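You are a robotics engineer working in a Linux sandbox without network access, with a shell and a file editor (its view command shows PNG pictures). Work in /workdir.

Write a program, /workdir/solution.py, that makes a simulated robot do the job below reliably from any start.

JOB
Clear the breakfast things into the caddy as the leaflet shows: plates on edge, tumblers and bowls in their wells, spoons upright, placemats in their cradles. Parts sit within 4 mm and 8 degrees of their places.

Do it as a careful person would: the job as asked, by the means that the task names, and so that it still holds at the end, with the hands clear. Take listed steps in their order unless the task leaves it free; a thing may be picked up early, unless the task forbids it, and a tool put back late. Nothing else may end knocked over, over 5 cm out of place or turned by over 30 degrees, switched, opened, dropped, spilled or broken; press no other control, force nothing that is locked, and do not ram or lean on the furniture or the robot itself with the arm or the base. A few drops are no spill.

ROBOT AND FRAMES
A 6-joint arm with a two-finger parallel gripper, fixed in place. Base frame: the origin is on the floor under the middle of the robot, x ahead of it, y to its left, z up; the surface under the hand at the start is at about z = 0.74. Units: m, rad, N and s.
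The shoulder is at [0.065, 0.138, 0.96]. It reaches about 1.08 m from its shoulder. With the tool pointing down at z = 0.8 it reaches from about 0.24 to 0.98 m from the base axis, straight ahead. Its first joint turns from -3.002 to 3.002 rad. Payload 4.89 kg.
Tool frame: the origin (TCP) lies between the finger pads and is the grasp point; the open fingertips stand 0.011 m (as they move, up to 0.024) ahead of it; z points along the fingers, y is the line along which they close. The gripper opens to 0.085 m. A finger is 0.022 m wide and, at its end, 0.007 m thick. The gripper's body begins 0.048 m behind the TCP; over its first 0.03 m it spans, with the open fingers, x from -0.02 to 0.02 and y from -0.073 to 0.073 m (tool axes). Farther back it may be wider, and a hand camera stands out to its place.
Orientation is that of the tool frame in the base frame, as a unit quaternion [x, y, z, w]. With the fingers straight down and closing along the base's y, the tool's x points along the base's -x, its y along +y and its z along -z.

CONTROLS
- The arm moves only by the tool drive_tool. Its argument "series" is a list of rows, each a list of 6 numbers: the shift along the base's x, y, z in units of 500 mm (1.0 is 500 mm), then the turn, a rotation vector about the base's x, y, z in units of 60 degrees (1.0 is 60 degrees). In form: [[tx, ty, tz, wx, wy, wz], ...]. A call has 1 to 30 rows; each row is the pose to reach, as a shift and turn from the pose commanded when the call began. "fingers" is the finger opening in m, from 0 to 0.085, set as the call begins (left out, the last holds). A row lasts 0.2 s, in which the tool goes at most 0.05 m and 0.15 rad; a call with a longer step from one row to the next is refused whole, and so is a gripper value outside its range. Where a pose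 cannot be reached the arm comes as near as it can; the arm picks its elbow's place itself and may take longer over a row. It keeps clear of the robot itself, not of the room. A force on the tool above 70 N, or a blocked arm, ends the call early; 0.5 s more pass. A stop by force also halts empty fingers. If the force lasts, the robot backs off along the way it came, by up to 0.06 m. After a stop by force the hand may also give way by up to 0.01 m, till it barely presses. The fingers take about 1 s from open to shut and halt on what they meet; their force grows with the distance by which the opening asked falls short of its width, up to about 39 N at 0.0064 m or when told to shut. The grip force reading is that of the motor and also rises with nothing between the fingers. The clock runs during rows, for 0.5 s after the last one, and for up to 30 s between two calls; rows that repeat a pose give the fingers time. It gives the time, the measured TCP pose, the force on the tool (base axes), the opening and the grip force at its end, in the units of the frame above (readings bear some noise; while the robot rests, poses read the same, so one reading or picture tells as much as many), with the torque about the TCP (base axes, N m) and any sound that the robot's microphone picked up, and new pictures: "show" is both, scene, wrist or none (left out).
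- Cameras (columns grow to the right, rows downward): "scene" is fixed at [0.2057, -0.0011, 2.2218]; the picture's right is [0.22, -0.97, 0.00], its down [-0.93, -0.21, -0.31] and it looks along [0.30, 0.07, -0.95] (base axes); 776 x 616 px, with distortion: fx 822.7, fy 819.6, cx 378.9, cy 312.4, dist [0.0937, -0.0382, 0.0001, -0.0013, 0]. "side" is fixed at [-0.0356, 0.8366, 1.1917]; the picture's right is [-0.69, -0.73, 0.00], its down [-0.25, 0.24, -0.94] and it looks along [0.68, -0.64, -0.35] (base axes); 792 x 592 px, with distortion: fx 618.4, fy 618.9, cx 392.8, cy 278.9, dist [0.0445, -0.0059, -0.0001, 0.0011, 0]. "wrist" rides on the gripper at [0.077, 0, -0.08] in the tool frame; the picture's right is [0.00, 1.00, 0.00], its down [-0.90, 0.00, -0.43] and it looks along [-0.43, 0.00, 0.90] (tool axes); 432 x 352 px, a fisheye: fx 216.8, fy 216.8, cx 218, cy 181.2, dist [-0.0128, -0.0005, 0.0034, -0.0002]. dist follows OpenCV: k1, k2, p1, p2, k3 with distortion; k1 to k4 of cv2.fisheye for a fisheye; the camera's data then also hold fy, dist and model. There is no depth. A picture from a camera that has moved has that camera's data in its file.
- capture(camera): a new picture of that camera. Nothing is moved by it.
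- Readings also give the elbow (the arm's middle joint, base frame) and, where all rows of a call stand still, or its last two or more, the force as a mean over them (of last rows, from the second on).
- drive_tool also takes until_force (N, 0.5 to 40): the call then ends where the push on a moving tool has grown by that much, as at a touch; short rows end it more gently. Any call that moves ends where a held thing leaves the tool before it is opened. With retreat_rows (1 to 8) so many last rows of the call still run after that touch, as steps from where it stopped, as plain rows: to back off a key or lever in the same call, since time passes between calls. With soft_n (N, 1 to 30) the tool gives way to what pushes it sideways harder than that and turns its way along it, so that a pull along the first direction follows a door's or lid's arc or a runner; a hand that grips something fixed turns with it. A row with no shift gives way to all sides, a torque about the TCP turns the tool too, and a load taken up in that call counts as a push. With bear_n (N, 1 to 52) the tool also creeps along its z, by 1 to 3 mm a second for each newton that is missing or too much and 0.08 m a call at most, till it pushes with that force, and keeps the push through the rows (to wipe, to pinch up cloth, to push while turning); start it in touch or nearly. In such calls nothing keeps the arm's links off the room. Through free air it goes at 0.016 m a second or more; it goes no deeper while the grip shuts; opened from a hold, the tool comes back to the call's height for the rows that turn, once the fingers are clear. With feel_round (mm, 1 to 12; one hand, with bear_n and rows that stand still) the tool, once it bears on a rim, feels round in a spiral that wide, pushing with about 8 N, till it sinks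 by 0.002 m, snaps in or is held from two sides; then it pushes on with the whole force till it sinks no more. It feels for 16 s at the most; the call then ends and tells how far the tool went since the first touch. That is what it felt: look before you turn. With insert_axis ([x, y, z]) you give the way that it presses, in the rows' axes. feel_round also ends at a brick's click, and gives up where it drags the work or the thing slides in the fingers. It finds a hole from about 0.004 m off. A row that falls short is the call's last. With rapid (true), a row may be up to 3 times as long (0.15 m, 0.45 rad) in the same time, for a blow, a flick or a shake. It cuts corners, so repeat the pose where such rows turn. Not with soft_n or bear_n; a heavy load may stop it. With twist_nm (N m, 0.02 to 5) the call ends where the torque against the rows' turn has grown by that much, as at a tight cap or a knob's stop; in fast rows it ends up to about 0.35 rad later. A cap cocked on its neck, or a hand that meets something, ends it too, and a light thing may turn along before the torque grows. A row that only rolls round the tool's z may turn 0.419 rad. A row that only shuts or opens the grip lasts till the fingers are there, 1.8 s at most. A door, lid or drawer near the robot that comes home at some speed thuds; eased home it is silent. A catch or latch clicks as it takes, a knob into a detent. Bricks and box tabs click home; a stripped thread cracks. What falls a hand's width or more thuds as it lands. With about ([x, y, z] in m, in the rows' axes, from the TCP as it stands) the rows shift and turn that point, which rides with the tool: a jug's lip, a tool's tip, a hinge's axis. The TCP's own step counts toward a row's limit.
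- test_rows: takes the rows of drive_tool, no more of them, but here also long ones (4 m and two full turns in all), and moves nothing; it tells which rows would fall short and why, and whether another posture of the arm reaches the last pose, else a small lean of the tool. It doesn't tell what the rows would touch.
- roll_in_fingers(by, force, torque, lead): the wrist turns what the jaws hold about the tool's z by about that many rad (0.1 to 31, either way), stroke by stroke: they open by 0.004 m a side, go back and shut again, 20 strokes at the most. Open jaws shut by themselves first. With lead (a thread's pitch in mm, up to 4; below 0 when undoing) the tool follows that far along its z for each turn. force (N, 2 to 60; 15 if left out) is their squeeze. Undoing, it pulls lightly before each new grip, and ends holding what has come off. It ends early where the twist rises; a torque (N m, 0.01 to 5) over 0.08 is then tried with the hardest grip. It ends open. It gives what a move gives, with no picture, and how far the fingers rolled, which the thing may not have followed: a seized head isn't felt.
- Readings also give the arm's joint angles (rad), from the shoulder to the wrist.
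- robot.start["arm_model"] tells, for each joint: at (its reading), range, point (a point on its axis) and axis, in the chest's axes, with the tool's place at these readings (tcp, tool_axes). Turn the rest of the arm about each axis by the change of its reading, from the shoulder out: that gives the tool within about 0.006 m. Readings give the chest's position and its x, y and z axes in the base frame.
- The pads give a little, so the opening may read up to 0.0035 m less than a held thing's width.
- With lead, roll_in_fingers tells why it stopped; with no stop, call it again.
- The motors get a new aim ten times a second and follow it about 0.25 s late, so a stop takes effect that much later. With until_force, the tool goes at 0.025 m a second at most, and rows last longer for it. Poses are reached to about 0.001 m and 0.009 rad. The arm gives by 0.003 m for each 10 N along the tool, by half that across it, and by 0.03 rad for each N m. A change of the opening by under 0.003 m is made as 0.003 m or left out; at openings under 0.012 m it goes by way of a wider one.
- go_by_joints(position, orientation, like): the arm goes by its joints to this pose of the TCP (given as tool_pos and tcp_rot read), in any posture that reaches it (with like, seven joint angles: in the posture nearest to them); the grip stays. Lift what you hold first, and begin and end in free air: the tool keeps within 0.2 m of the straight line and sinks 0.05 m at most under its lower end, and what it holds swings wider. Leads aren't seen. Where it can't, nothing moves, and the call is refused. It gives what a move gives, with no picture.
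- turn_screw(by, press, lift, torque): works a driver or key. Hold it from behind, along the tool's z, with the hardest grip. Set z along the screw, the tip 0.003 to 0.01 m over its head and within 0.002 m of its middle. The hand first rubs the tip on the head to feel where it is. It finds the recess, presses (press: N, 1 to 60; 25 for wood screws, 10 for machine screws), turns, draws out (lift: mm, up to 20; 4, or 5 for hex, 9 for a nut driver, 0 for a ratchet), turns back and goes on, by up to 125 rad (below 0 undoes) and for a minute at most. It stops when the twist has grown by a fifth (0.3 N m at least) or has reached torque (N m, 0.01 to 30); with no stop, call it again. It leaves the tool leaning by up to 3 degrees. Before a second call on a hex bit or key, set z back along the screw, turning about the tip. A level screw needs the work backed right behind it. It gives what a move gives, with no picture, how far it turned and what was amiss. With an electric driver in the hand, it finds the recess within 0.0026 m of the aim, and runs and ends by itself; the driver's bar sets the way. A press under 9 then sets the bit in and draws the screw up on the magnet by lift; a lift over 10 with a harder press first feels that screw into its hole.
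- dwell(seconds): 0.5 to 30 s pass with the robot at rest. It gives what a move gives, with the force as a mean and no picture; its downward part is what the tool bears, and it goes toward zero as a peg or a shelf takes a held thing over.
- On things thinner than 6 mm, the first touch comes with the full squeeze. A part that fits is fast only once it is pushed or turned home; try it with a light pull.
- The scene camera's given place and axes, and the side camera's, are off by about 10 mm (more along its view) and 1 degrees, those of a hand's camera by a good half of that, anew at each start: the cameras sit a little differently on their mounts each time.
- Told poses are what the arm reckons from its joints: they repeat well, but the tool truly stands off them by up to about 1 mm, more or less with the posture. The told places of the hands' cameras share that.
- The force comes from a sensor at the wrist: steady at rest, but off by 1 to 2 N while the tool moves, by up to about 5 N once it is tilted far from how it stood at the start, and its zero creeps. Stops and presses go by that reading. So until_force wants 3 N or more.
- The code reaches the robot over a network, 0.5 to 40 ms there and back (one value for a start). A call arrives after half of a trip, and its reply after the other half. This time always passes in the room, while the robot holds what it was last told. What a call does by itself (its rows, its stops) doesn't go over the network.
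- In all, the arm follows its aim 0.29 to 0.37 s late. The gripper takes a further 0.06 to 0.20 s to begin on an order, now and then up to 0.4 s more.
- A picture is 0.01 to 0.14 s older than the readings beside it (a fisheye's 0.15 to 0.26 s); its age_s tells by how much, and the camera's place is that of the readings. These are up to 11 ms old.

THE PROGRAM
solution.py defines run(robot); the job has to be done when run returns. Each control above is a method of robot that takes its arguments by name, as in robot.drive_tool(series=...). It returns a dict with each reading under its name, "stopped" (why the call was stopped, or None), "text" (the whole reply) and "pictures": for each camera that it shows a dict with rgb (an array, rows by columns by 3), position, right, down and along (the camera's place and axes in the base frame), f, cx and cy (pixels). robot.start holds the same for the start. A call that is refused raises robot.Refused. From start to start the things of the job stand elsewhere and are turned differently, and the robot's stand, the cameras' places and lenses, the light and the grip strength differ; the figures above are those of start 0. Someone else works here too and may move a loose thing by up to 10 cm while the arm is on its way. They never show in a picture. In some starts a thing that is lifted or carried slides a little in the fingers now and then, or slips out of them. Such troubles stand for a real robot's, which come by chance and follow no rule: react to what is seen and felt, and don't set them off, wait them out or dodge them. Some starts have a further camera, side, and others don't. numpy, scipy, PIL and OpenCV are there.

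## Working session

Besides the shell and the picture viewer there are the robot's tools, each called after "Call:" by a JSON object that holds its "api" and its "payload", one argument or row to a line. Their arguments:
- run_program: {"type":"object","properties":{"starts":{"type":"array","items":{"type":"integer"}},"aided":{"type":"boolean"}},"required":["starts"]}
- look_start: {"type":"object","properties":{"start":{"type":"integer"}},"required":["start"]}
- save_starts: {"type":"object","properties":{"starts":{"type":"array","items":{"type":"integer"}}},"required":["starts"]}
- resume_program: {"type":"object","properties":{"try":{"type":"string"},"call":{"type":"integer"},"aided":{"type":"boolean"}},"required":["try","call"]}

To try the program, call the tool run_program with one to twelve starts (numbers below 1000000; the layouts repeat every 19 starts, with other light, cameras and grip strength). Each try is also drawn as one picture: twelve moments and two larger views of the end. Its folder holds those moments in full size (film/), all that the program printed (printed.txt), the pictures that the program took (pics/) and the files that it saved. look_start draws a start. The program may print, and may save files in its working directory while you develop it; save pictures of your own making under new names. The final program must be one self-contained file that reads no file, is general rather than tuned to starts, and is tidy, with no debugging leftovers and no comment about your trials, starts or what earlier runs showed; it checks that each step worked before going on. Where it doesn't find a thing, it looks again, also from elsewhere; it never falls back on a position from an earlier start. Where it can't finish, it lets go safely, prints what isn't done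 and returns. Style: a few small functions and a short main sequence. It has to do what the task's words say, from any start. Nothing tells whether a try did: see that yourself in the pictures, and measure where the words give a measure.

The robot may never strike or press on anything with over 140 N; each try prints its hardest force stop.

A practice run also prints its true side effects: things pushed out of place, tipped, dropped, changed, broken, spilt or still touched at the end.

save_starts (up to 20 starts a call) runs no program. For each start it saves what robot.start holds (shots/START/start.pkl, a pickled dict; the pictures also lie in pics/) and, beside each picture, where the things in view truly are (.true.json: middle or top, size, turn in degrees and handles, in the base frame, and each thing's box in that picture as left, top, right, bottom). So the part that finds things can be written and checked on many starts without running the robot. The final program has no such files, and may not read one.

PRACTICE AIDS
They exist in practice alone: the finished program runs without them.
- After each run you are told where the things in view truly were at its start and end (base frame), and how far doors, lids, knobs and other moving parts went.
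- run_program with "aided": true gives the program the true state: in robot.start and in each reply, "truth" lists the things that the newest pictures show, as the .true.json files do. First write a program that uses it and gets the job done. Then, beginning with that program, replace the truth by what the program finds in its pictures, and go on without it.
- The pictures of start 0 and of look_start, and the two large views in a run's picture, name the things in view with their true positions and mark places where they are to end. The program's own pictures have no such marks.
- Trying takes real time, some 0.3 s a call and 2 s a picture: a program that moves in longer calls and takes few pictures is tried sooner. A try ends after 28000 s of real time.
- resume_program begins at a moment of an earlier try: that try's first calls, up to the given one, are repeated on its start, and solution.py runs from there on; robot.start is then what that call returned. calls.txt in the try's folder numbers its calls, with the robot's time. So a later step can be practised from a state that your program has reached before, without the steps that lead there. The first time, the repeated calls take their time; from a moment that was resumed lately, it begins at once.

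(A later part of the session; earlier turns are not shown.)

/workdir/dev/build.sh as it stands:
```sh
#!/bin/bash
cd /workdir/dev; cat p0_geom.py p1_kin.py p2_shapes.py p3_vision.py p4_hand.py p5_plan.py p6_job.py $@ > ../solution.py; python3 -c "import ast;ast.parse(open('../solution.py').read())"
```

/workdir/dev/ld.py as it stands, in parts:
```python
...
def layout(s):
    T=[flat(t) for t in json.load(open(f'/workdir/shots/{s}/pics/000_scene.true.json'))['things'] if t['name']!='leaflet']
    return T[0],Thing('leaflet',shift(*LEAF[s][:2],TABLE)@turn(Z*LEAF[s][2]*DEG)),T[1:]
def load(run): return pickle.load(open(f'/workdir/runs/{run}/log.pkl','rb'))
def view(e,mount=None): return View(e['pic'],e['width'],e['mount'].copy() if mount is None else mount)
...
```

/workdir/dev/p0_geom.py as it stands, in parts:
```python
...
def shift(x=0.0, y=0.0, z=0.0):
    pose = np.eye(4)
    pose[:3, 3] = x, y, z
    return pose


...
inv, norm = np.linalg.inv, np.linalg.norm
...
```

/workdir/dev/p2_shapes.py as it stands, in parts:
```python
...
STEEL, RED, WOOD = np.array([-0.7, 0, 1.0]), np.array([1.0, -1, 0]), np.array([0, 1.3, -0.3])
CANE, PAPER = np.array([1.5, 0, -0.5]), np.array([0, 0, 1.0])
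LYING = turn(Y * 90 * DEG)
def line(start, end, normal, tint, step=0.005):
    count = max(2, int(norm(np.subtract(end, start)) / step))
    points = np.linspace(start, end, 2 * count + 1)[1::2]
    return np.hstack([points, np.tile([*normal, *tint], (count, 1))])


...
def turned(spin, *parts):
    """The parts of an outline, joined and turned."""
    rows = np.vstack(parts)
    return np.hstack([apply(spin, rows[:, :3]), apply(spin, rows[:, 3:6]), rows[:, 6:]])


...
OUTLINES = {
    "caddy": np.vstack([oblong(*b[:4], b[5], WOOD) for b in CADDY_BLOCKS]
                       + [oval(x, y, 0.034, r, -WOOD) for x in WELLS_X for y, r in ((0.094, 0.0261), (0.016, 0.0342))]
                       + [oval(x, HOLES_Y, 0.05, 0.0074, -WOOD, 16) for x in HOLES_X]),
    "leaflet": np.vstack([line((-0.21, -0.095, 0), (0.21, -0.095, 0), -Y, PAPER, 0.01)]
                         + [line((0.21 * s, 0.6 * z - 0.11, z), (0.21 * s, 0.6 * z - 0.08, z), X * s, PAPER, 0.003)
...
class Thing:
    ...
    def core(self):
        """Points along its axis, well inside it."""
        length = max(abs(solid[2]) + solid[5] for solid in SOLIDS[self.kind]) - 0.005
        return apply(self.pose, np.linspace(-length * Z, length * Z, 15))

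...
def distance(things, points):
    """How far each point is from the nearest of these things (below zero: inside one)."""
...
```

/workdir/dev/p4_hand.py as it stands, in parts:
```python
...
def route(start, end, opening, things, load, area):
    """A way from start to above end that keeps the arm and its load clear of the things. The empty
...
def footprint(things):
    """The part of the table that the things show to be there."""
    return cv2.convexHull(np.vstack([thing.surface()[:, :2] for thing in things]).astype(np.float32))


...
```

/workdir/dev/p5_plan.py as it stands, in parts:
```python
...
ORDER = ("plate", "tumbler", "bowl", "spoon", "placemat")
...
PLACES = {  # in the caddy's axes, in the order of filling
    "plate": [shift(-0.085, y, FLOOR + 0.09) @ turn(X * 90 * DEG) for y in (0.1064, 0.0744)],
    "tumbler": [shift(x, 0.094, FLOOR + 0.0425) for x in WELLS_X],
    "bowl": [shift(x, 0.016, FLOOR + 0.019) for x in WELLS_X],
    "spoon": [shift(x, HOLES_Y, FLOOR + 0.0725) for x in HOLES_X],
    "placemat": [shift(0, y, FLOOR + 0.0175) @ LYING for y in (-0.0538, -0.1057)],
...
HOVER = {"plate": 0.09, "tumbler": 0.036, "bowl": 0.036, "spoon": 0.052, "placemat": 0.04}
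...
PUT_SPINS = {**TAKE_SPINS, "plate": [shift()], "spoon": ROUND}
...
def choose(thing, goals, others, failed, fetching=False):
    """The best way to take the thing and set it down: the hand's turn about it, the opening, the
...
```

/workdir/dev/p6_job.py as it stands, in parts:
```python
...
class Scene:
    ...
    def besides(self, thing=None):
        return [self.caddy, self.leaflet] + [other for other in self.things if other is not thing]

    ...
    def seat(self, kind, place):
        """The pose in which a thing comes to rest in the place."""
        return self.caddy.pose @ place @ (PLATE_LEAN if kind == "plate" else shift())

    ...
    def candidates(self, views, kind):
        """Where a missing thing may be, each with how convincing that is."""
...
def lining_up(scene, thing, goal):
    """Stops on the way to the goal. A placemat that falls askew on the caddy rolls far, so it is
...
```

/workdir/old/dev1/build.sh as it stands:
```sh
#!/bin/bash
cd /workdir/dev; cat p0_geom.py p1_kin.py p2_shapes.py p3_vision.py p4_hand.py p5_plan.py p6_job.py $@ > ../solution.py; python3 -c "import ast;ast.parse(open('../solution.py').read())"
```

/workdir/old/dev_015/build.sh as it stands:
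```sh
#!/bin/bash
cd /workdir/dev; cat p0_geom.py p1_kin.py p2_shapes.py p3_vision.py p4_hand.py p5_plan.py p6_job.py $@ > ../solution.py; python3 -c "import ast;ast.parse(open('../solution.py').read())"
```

```bash
cd /workdir/dev; ./build.sh; cat > r158.py <<'EOF'
exec(open('ld.py').read())
import sys
for s in map(int,sys.argv[1:]):
    caddy,leaf,things=layout(s); area=footprint(things+[caddy,leaf]); sc=Scene(caddy,leaf); C=caddy.pose
    mats=sorted([t for t in things if t.kind=='placemat'],key=lambda t:(min(norm((t.pose-sc.seat('placemat',PLACES['placemat'][0]))[:3,3]),.2),-t.pose[:3,3]@C[:3,0]))
    sc.things=[Thing(k,sc.seat(k,p)) for k in ORDER[:4] for p in PLACES[k]]+mats
    for t,pl in zip(mats,PLACES['placemat']):
        spin,op,grip,goal=choose(t,[C@pl@sp for sp in PUT_SPINS['placemat']],sc.besides(t),[])
        ld=Thing('placemat',inv(grip)); sc.things.remove(t); cur=shift(z=.011)@t.pose@spin@grip
        for stop in lining_up(sc,t,goal)+[shift(z=HOVER['placemat'])@goal]:
            p=route(cur,stop@grip,.035,sc.besides(),ld,area); cur=stop@grip
            L=np.array([inv(C)@q@ld.pose for q in p])[::3]
            print(s,' '.join('(%d %d %d|%d)'%(*(1000*l[:3,3]),(np.degrees(np.arctan2(l[1,2],l[0,2]))+90)%180-90) for l in L))
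        t.pose=goal; sc.things.append(t)
EOF
python3 r158.py 6 0 1 2 3 17
```

```text
6 (497 -46 28|85) (477 -50 28|-82) (457 -55 28|-70) (438 -59 28|-58) (418 -63 28|-46) (398 -67 28|-34) (379 -71 28|-23) (359 -75 28|-11) (340 -80 28|0)
6 (340 -80 49|0) (297 -76 74|0) (255 -73 74|0) (212 -70 74|0) (170 -66 79|0) (127 -63 74|0) (85 -60 84|0) (42 -57 94|0) (0 -53 133|0)
6 (-461 23 28|-88) (-446 10 28|80) (-431 -2 28|69) (-416 -15 28|57) (-400 -28 28|46) (-385 -41 28|34) (-370 -54 28|23) (-355 -67 28|11) (-340 -80 28|0)
6 (-340 -80 43|0) (-298 -102 74|0) (-257 -121 74|0) (-215 -135 74|0) (-173 -142 74|0) (-130 -142 74|0) (-87 -134 74|0) (-43 -121 74|0) (0 -105 74|0)
0 (-35 -433 28|-1) (-30 -386 28|0) (-26 -338 28|0) (-22 -291 28|0) (-17 -243 28|0) (-13 -196 28|0) (-8 -148 73|0) (-4 -101 93|0) (0 -53 133|0)
0 (-37 523 28|14) (0 447 28|13) (48 370 28|11) (107 295 38|9) (160 219 98|7) (187 142 138|5) (167 62 148|3) (99 -20 188|1) (0 -105 148|0)
1 (481 97 28|83) (463 75 28|-84) (445 53 28|-72) (428 31 28|-59) (410 8 28|-47) (392 -13 28|-35) (375 -35 28|-23) (357 -57 28|-11) (339 -80 28|0)
1 (339 -80 49|0) (297 -76 74|0) (255 -73 74|0) (212 -70 74|0) (170 -66 79|0) (127 -63 74|0) (85 -60 84|0) (42 -57 94|0) (0 -53 133|0)
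1 (-441 -25 28|-90) (-429 -32 28|78) (-416 -39 28|67) (-403 -46 28|56) (-391 -52 28|45) (-378 -59 28|33) (-365 -66 28|22) (-352 -73 28|11) (-340 -79 28|0)
1 (-340 -79 48|0) (-297 -83 74|0) (-255 -86 74|0) (-212 -89 74|0) (-170 -92 84|0) (-127 -96 84|0) (-85 -99 79|0) (-42 -102 79|0) (0 -105 74|0)
2 (468 9 28|89) (452 -1 28|-79) (436 -12 28|-67) (420 -23 28|-56) (404 -35 28|-44) (388 -46 28|-33) (372 -57 28|-22) (356 -68 28|-11) (340 -79 28|0)
2 (340 -79 49|0) (297 -76 74|0) (255 -73 74|0) (212 -70 74|0) (170 -66 79|0) (127 -63 74|0) (85 -60 84|0) (42 -57 94|0) (0 -53 133|0)
2 (-475 103 28|-85) (-458 80 28|-74) (-441 57 28|-63) (-424 34 28|-53) (-407 11 28|-42) (-390 -11 28|-31) (-373 -34 28|-21) (-356 -57 28|-10) (-340 -79 28|0)
2 (-340 -79 49|0) (-297 -83 74|0) (-255 -86 74|0) (-212 -89 74|0) (-170 -92 74|0) (-127 -96 84|0) (-85 -99 79|0) (-42 -102 79|0) (0 -105 74|0)
3 (505 40 28|-75) (484 25 28|-65) (464 10 28|-55) (443 -4 28|-46) (422 -19 28|-36) (402 -34 28|-27) (381 -49 28|-18) (360 -64 28|-9) (340 -79 28|0)
3 (340 -79 49|0) (297 -76 74|0) (255 -73 74|0) (212 -70 74|0) (170 -66 79|0) (127 -63 74|0) (85 -60 84|0) (42 -57 94|0) (0 -53 133|0)
3 (-490 73 28|85) (-471 54 28|74) (-452 35 28|63) (-433 15 28|52) (-415 -3 28|41) (-396 -22 28|30) (-377 -41 28|20) (-358 -60 28|10) (-340 -79 28|0)
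3 (-340 -79 48|0) (-297 -83 74|0) (-255 -86 74|0) (-212 -89 74|0) (-170 -92 84|0) (-127 -96 84|0) (-85 -99 84|0) (-42 -102 79|0) (0 -105 74|0)
17 (129 481 28|-21) (145 406 28|-18) (172 329 28|-15) (208 249 48|-12) (239 171 108|-10) (244 99 133|-7) (204 38 133|-5) (117 -11 98|-2) (0 -53 133|0)
17 (-30 -424 28|-11) (-26 -385 28|-9) (-22 -345 28|-8) (-19 -305 28|-6) (-15 -265 28|-5) (-11 -225 28|-4) (-7 -185 43|-2) (-3 -145 73|-1) (0 -105 73|0)
```

```bash
cd /workdir; grep -v -e "pic " -e "fit check " runs/049_start6/trace.txt | cut -c1-220 | tail -22; python3 - <<'EOF'
import cv2,numpy as np,glob,json
fs=sorted(glob.glob('runs/048_start158/pics/*wrist.png'))
caps=[int(l.split()[0]) for l in open('runs/048_start158/calls.txt') if 'capture' in l]
sel=[fs[1+caps.index(c)] for c in (318,323,331,333,335,337)]
ims=[(255*(cv2.imread(f)/255)**.75).astype(np.uint8) for f in sel]
cv2.imwrite('v/m158.png',np.vstack([np.hstack(ims[i:i+3]) for i in range(0,6,3)]))
EOF
```

```text
  misfit 0.46 [ 0.9 -0.1 -0. ]
  fit grasp placemat n1 share 0.97 sight 0.90 moved [-0.5  0.8  0. ] 0.1deg err [ 1.3 -0.9 -0.5]
  fit check_grip placemat n1 share 0.95 sight 0.54 moved [0.  0.7 0.6] 0.2deg err [ 1.3 -0.2 -0.7]
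Not -190 -91 yaw 0 n2: ['[-195  -91   46] yaw 0']
  fit revise caddy n1 share 0.73 sight 0.35 moved [-0.3  0.1 -0. ] 0.1deg err [ 0.  -0.2  0. ]
  fit revise bowl n3 share 1.00 sight 3.00 moved [-0.5  0.7 -0. ] 0.2deg err [ 1.  -0.2  0. ]
  fit revise bowl n1 share 0.00 sight 0.00 moved [0. 0. 0.] 0.0deg err [0.9 0.4 0. ]
  fit revise plate n4 share 0.89 sight 4.00 moved [-0.6  0.7 -0. ] 4.7deg err [0.3 0.1 0. ]
  fit revise spoon n1 share 0.71 sight 0.21 moved [-2.5  0.5  0. ] 2.0deg err [2.8 0.3 0. ]
  fit revise placemat n3 share 0.67 sight 2.46 moved [0.5 1.2 0. ] 0.0deg err [0.4 0.2 0.7]
  gauged []
  cand placemat 0.78(0.66 s3.5 [ 0.647 -0.016  0.769] t89) 0.59(0.64 s4.0 [0.607 0.178 0.785] t79) 0.47(0.52 s3.5 [0.608 0.048 0.811] t78) 0.47(0.52 s2.9 [ 0.646 -0.015  0.77 ] t87) 0.46(0.51 s3.5 [0.608 0.048 0.81 ] t79
  fit revise caddy n1 share 0.73 sight 0.34 moved [-0. -0. -0.] 0.0deg err [ 0.  -0.2  0. ]
  fit revise bowl n3 share 1.00 sight 3.00 moved [ 0. -0. -0.] 0.0deg err [ 0.9 -0.2  0. ]
  fit revise bowl n1 share 0.00 sight 0.00 moved [0. 0. 0.] 0.0deg err [0.9 0.4 0. ]
  fit revise tumbler n1 share 0.94 sight 1.00 moved [-0.1 -0.9  0. ] 0.0deg err [ 1.2  0.4 -0.5]
  fit revise plate n4 share 0.89 sight 4.00 moved [-0.  -0.1 -0. ] 0.0deg err [0.3 0.1 0. ]
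  fit revise spoon n1 share 0.71 sight 0.21 moved [-2.5  0.5  0. ] 2.0deg err [2.8 0.3 0. ]
  fit revise placemat n3 share 0.66 sight 2.46 moved [-0.  0.  0.] 0.0deg err [0.4 0.2 0.7]
  gauged []
  cand placemat 0.79(0.67 s4.5 [ 0.646 -0.016  0.769] t89) 0.63(0.63 s1.4 [ 0.969 -0.262  0.757] t89) 0.61(0.66 s4.8 [0.606 0.178 0.785] t79) 0.48(0.53 s3.8 [ 0.646 -0.015  0.771] t87) 0.46(0.51 s4.0 [0.609 0.048 0.812] 
END t=197 cpu=115
```

View /workdir/v/m158.png

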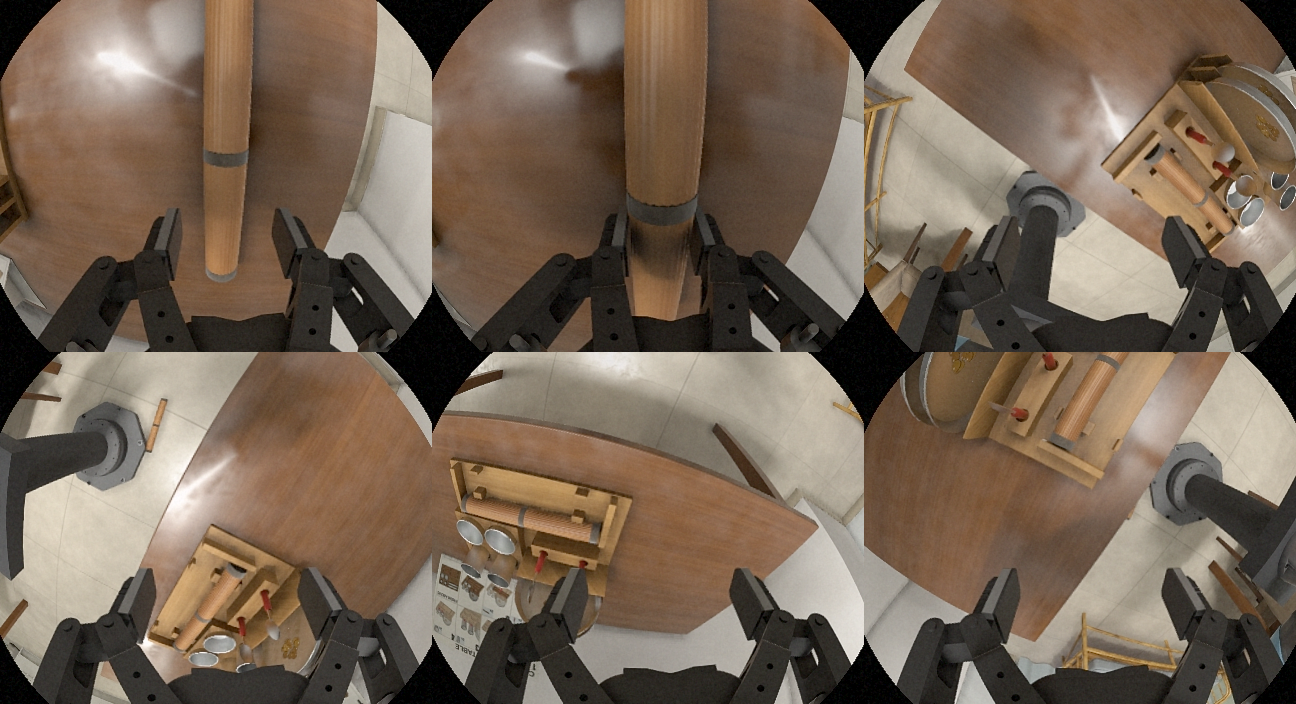

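```bash
cd /workdir/dev; cat > fp.py <<'EOF'
exec(open('ld.py').read())
import sys
def outline(b,e,tint):
    return turned(inv(LYING),
        *[line((-0.125, 0.0175 * s, 0), (0.125, 0.0175 * s, 0), Y * s, CANE) for s in (-1, 1)],
        *[line((x * s, -0.007, 0.017), (x * s, 0.007, 0.017), X * s * side, tint, 0.0015) for s in (-1, 1) for x, side in ((b, -1), (e, 1))])
O=[outline(.0045,.128,-STEEL),outline(.0055,.1266,CANE),outline(.0055,.1266,(1.1,0,-.8))]
for r in sys.argv[1:]:
    L=load(r); e=next(e for e in L if e['known']); s=int(r.split('start')[1])%19
    V=[view(x,e['mount'].copy()) for x in L[:10]]
    K=[Thing(*k) for k in e['known']]; sc=Scene(K[0],K[1]); true=[t for t in layout(s)[2] if t.kind=='placemat']
    o=r
    for out in O:
        OUTLINES['placemat']=out
        c=list(sc.candidates(V,'placemat'))
        isT=[min(distance([m],t.core()).min() for m in true)<0.005 for q,t in c]
        T=[max([q for q,t in c if norm((t.pose-m.pose)[:3,3])<.006],default=0) for m in true]
        F=max([(q,t.pose[:2,3].round(2).tolist()) for (q,t),i in zip(c,isT) if not i],default=(0,0))
        o+=' | true %.2f %.2f false %.2f %s'%(*T,*F)
    print(o,flush=True)
EOF
export OMP_NUM_THREADS=1; (timeout 500 python3 fp.py 049_start6 049_start25 045_start146 040_start250 040_start253 040_start258 039_start229 039_start244 > /tmp/fa.txt 2>&1 & timeout 500 python3 fp.py 039_start248 038_start246 033_start217 033_start220 033_start222 033_start224 033_start226 031_start190 >/tmp/fb.txt 2>&1; wait); cat /tmp/fa.txt /tmp/fb.txt
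for f in ../runs/*/trace.txt; do awk -v f=$f '/^== /{cur=$0; if(p){print "   next:",substr($0,1,45); p=0}} /^Looking again.*(left the tool|slipped)/ && cur ~ /placemat/ {print f, substr(cur,1,80), substr($0,15,22); p=1}' $f; done
```

```text
049_start6 | true 0.83 0.78 false 0.52 [0.97, -0.23] | true 0.95 0.94 false 0.00 0 | true 0.89 0.91 false 0.00 0
049_start25 | true 0.74 0.70 false 0.52 [0.97, -0.23] | true 0.92 0.90 false 0.00 0 | true 0.89 0.85 false 0.52 [0.97, -0.23]
Traceback (most recent call last):
  File "/workdir/dev/fp.py", line 9, in <module>
    L=load(r); e=next(e for e in L if e['known']); s=int(r.split('start')[1])%19
  File "<string>", line 21, in load
FileNotFoundError: [Errno 2] No such file or directory: '/workdir/runs/045_start146/log.pkl'
039_start248 | true 0.80 0.70 false 0.66 [0.9, -0.21] | true 0.94 0.84 false 0.00 0 | true 0.91 0.80 false 0.00 0
038_start246 | true 0.74 0.73 false 0.00 0 | true 0.93 0.90 false 0.00 0 | true 0.89 0.87 false 0.00 0
033_start217 | true 0.76 0.71 false 0.00 0 | true 0.93 0.88 false 0.00 0 | true 0.90 0.84 false 0.00 0
Traceback (most recent call last):
  File "/workdir/dev/fp.py", line 9, in <module>
    L=load(r); e=next(e for e in L if e['known']); s=int(r.split('start')[1])%19
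  File "<string>", line 21, in load
FileNotFoundError: [Errno 2] No such file or directory: '/workdir/runs/033_start220/log.pkl'
../runs/011_start4/trace.txt == placemat from [0.645 0.622 0.758] to [0.657 0.182 0.769] opening 0.055  t=835  stopped in row 22: th
   next: == placemat from [0.519 0.312 0.758] to [0.65
../runs/011_start4/trace.txt == placemat from [ 0.71  -0.311  0.758] to [0.605 0.182 0.769] opening 0.055  t=  stopped in row 3: the
   next: == placemat from [0.606 0.193 0.769] to [0.60
../runs/014_start45/trace.txt == placemat from [0.811 0.27  0.758] to [0.84  0.27  0.758] opening 0.055  t=302  stopped in row 4: the
   next: == placemat from [0.841 0.268 0.757] to [0.84
../runs/049_start25/trace.txt == placemat from [ 0.661 -0.515  0.757] to [ 0.647 -0.017  0.769] opening 0.055   stopped in row 5: the
```

```bash
cd /workdir; cmp solution.py old/solution_047.py && echo same; wc -l solution.py; cat dev/p5_plan.py
```

```text
same
1139 solution.py
# ---------------------------------------------------------------- places and grips

ORDER = ("plate", "tumbler", "bowl", "spoon", "placemat")
FLOOR = 0.0118
PLACES = {  # in the caddy's axes, in the order of filling
    "plate": [shift(-0.085, y, FLOOR + 0.09) @ turn(X * 90 * DEG) for y in (0.1064, 0.0744)],
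    "tumbler": [shift(x, 0.094, FLOOR + 0.0425) for x in WELLS_X],
    "bowl": [shift(x, 0.016, FLOOR + 0.019) for x in WELLS_X],
    "spoon": [shift(x, HOLES_Y, FLOOR + 0.0725) for x in HOLES_X],
    "placemat": [shift(0, y, FLOOR + 0.0175) @ LYING for y in (-0.0538, -0.1057)],
}
PLATE_LEAN = shift(z=-0.003) @ turn(-X * 3 * DEG)  # how a plate settles against the back of its slot
HOVER = {"plate": 0.09, "tumbler": 0.036, "bowl": 0.036, "spoon": 0.052, "placemat": 0.04}
WIDTH = {"plate": 0.003, "tumbler": 0.057, "bowl": 0.073, "spoon": 0.012, "placemat": 0.035}
WIDE = {"plate": 0.016, "tumbler": 0.078, "bowl": 0.085, "spoon": 0.022, "placemat": 0.055}
NARROW = {"plate": 0.014, "tumbler": 0.068, "bowl": 0.083, "spoon": 0.02, "placemat": 0.043}


def spins(axis, degrees):
    return [turn(axis * d * DEG) for d in degrees]


FLIPS, ROUND = spins(Z, (0, 180)), spins(Z, range(0, 360, 15))
TAKE_SPINS = {"plate": ROUND, "tumbler": ROUND, "bowl": ROUND, "spoon": [shift()], "placemat": spins(X, (0, 180))}
PUT_SPINS = {**TAKE_SPINS, "plate": [shift()], "spoon": ROUND}


def slanted(lean, roll=0):
    return DOWN @ turn(X * roll * DEG) @ turn(Y * lean * DEG)


def grips(kind):
    """The tool poses, in a thing's own axes, in which it may be stowed, each with its drawback."""
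    tip = fingertips(WIDTH[kind])
    if kind == "plate":  # pinched by its flared wall
        wall = shift(0, 0.0888, 0.01) @ turn(-X * 22 * DEG) @ DOWN @ shift(z=0.014 - tip)
        return [(wall @ flip, 0) for flip in FLIPS]
    if kind == "tumbler":
        return [(shift(z=0.0325) @ slanted(-lean), lean) for lean in (0, 15, 30)]
    if kind == "bowl":
        return [(shift(z=0.019 - 0.0002 * lean) @ slanted(-lean) @ shift(z=0.013 - tip - 0.0004 * lean), 2 * lean)
                for lean in (0, 12, 24)]
    if kind == "spoon":  # slanted, so that the handle stands out toward the camera
        return [(inv(LYING) @ shift(-0.004, 0, -0.005) @ slanted(40) @ shift(0.011, 0, -tip), 0)]
    return [(inv(LYING) @ shift(0.02) @ slanted(-lean) @ shift(z=0.011 - tip), lean) for lean in (0, 15, 30)]


def sideways(kind, lean, down=0.0):
    """A grip just below a cup's rim, or farther down, for a cup that has toppled."""
    return shift(z=(0.024 if kind == "tumbler" else 0.016) - down) @ slanted(lean)


def fetching_grips(kind):
    """Grips in which a thing that lies awkwardly can be fetched, to be laid ready on the table."""
    if kind != "spoon":
        downs = {"tumbler": (0, 0.02), "bowl": (0,)}.get(kind, ())
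        return ([(grip @ flip, drawback) for grip, drawback in grips(kind) for flip in FLIPS]
                + [(sideways(kind, lean * s, down), lean + 2000 * down)
                   for lean, s, down in product(range(45, 121, 15), (-1, 1), downs)])
    holds, tips = [], [(x, y, fingertips(0.02)) for x in (-0.011, 0.011) for y in (-0.017, 0.017)]
    slants = [*product((0, -20, 20, -40, 40, -52, 52), (0, -10, 10)), *product((0, -20, 20), (-16, 16, -22, 22))]
    for (lean, roll), flip in product(slants, FLIPS):
        tool = slanted(lean, roll) @ shift(0.011 * np.clip(lean / 30, -1, 1), 0, -fingertips(0.02)) @ flip
        tool = backed(tool, (-0.0055 - apply(tool, tips)[:, 2].min()) / -tool[2, 2])
        holds.append((inv(LYING) @ shift(-0.006) @ tool, abs(lean) / 2 + roll ** 2 / 4))
    return holds


def approaches(kind, fetching):
    """How the hand may be turned about a thing that it takes: the turn, the opening, the drawback."""
    ways = [(spin, opening[kind], drawback) for spin in TAKE_SPINS[kind]
            for opening, drawback in ((WIDE, 0), (NARROW, 50))]
    if kind == "spoon" and fetching:  # closing fingers swing or push it into line
        ways += [(shift(z=-0.006) @ turn(X * skew * DEG) @ shift(z=0.006), 0.02 + 0.0005 * abs(skew), 4 * abs(skew))
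                 for skew in (-25, -15, 15, 25)]
        ways += [(shift(y=aside), 0.02, 70) for aside in (-0.004, 0.004)]
    return ways


def access(tool, opening, things):
    """How good a tool pose is, together with the straight approach to it."""
    return min(merit(backed(tool, by), opening, things) for by in (0, 0.02, 0.045, 0.07))


def alike(a, b):
    """Whether two tool poses make much the same grasp."""
    return norm((a - b)[:3, 3]) < 0.02 and a[:3, 2] @ b[:3, 2] > 0.985 and abs(a[:3, 1] @ b[:3, 1]) > 0.9


def takes(thing, grip, others, fetching, failed=()):
    """The ways to get the thing into the grip: how easy it is, the hand's turn about it, the opening."""
    ways = [(access(thing.pose @ spin @ grip, opening, others), drawback, spin, opening)
            for spin, opening, drawback in approaches(thing.kind, fetching)
            if not any(alike(thing.pose @ spin @ grip, pose) for pose in failed)]
    return [(room - 0.0002 * drawback, spin, opening) for room, drawback, spin, opening in ways if room > 0]


def ease(thing, others):
    """How easily the thing can be fetched from among the others."""
    return max((take[0] - 0.0002 * drawback for grip, drawback in fetching_grips(thing.kind)
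                for take in takes(thing, grip, others, True)), default=-1)


def choose(thing, goals, others, failed, fetching=False):
    """The best way to take the thing and set it down: the hand's turn about it, the opening, the
    grip and one of the goals. Grasps like the failed ones are left out. None if there is no way."""
    kind, options = thing.kind, []
    for grip, drawback in fetching_grips(kind) if fetching else grips(kind):
        ways = takes(thing, grip, others, fetching, failed)
        for goal in goals if ways else []:
            put = min(merit(shift(z=up) @ backed(goal @ grip, by), NARROW[kind], others)
                      for up, by in ((0.005, 0), (0, 0.03), (HOVER[kind], 0)))
            options += [(put + take - 0.0002 * drawback - 0.003 * norm(rotvec(goal @ inv(thing.pose @ spin))),
                         spin, opening, grip, goal) for take, spin, opening in ways if put > 0]
    return max(options, key=lambda option: option[0])[1:] if options else None


def free_spots(thing, aspect, area, now, later):
    """Other poses on the table, the nearest first, that are free now and from which it is easily
    taken later, with room and reach to spare."""
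    kind = thing.kind
    grip = grips(kind)[0][0] if aspect == kind else sideways(kind, -45)
    middles = [middle for middle in product(np.arange(0.3, 1, 0.03), np.arange(-0.6, 0.7, 0.03))
               if cv2.pointPolygonTest(area, middle, True) > 0.06 and norm(middle - thing.pose[:2, 3]) > 0.02]
    for middle, spin in product(sorted(middles, key=lambda middle: norm(middle - thing.pose[:2, 3])), ROUND):
        pose = shift(*middle, TABLE) @ spin @ RESTING[aspect]
        if distance(now, Thing(kind, pose).surface()).min() > 0.015 and access(pose @ grip, WIDE[kind], later) > 0.023:
            yield pose


def fetching_plan(thing, area, now, later, failed):
    """A way to lay a thing that lies awkwardly ready on the table. A toppled cup that can't be
    stood up at once is laid down where it can be. None if there is no way."""
    for aspect in [thing.kind] + [thing.aspect] * thing.aspect.startswith("toppled"):
        spots = free_spots(thing, aspect, area, now, later)
        for count in (30, 90, 270):
            if plan := choose(thing, list(islice(spots, count)), now, failed, fetching=True):
                return plan
    return None
```

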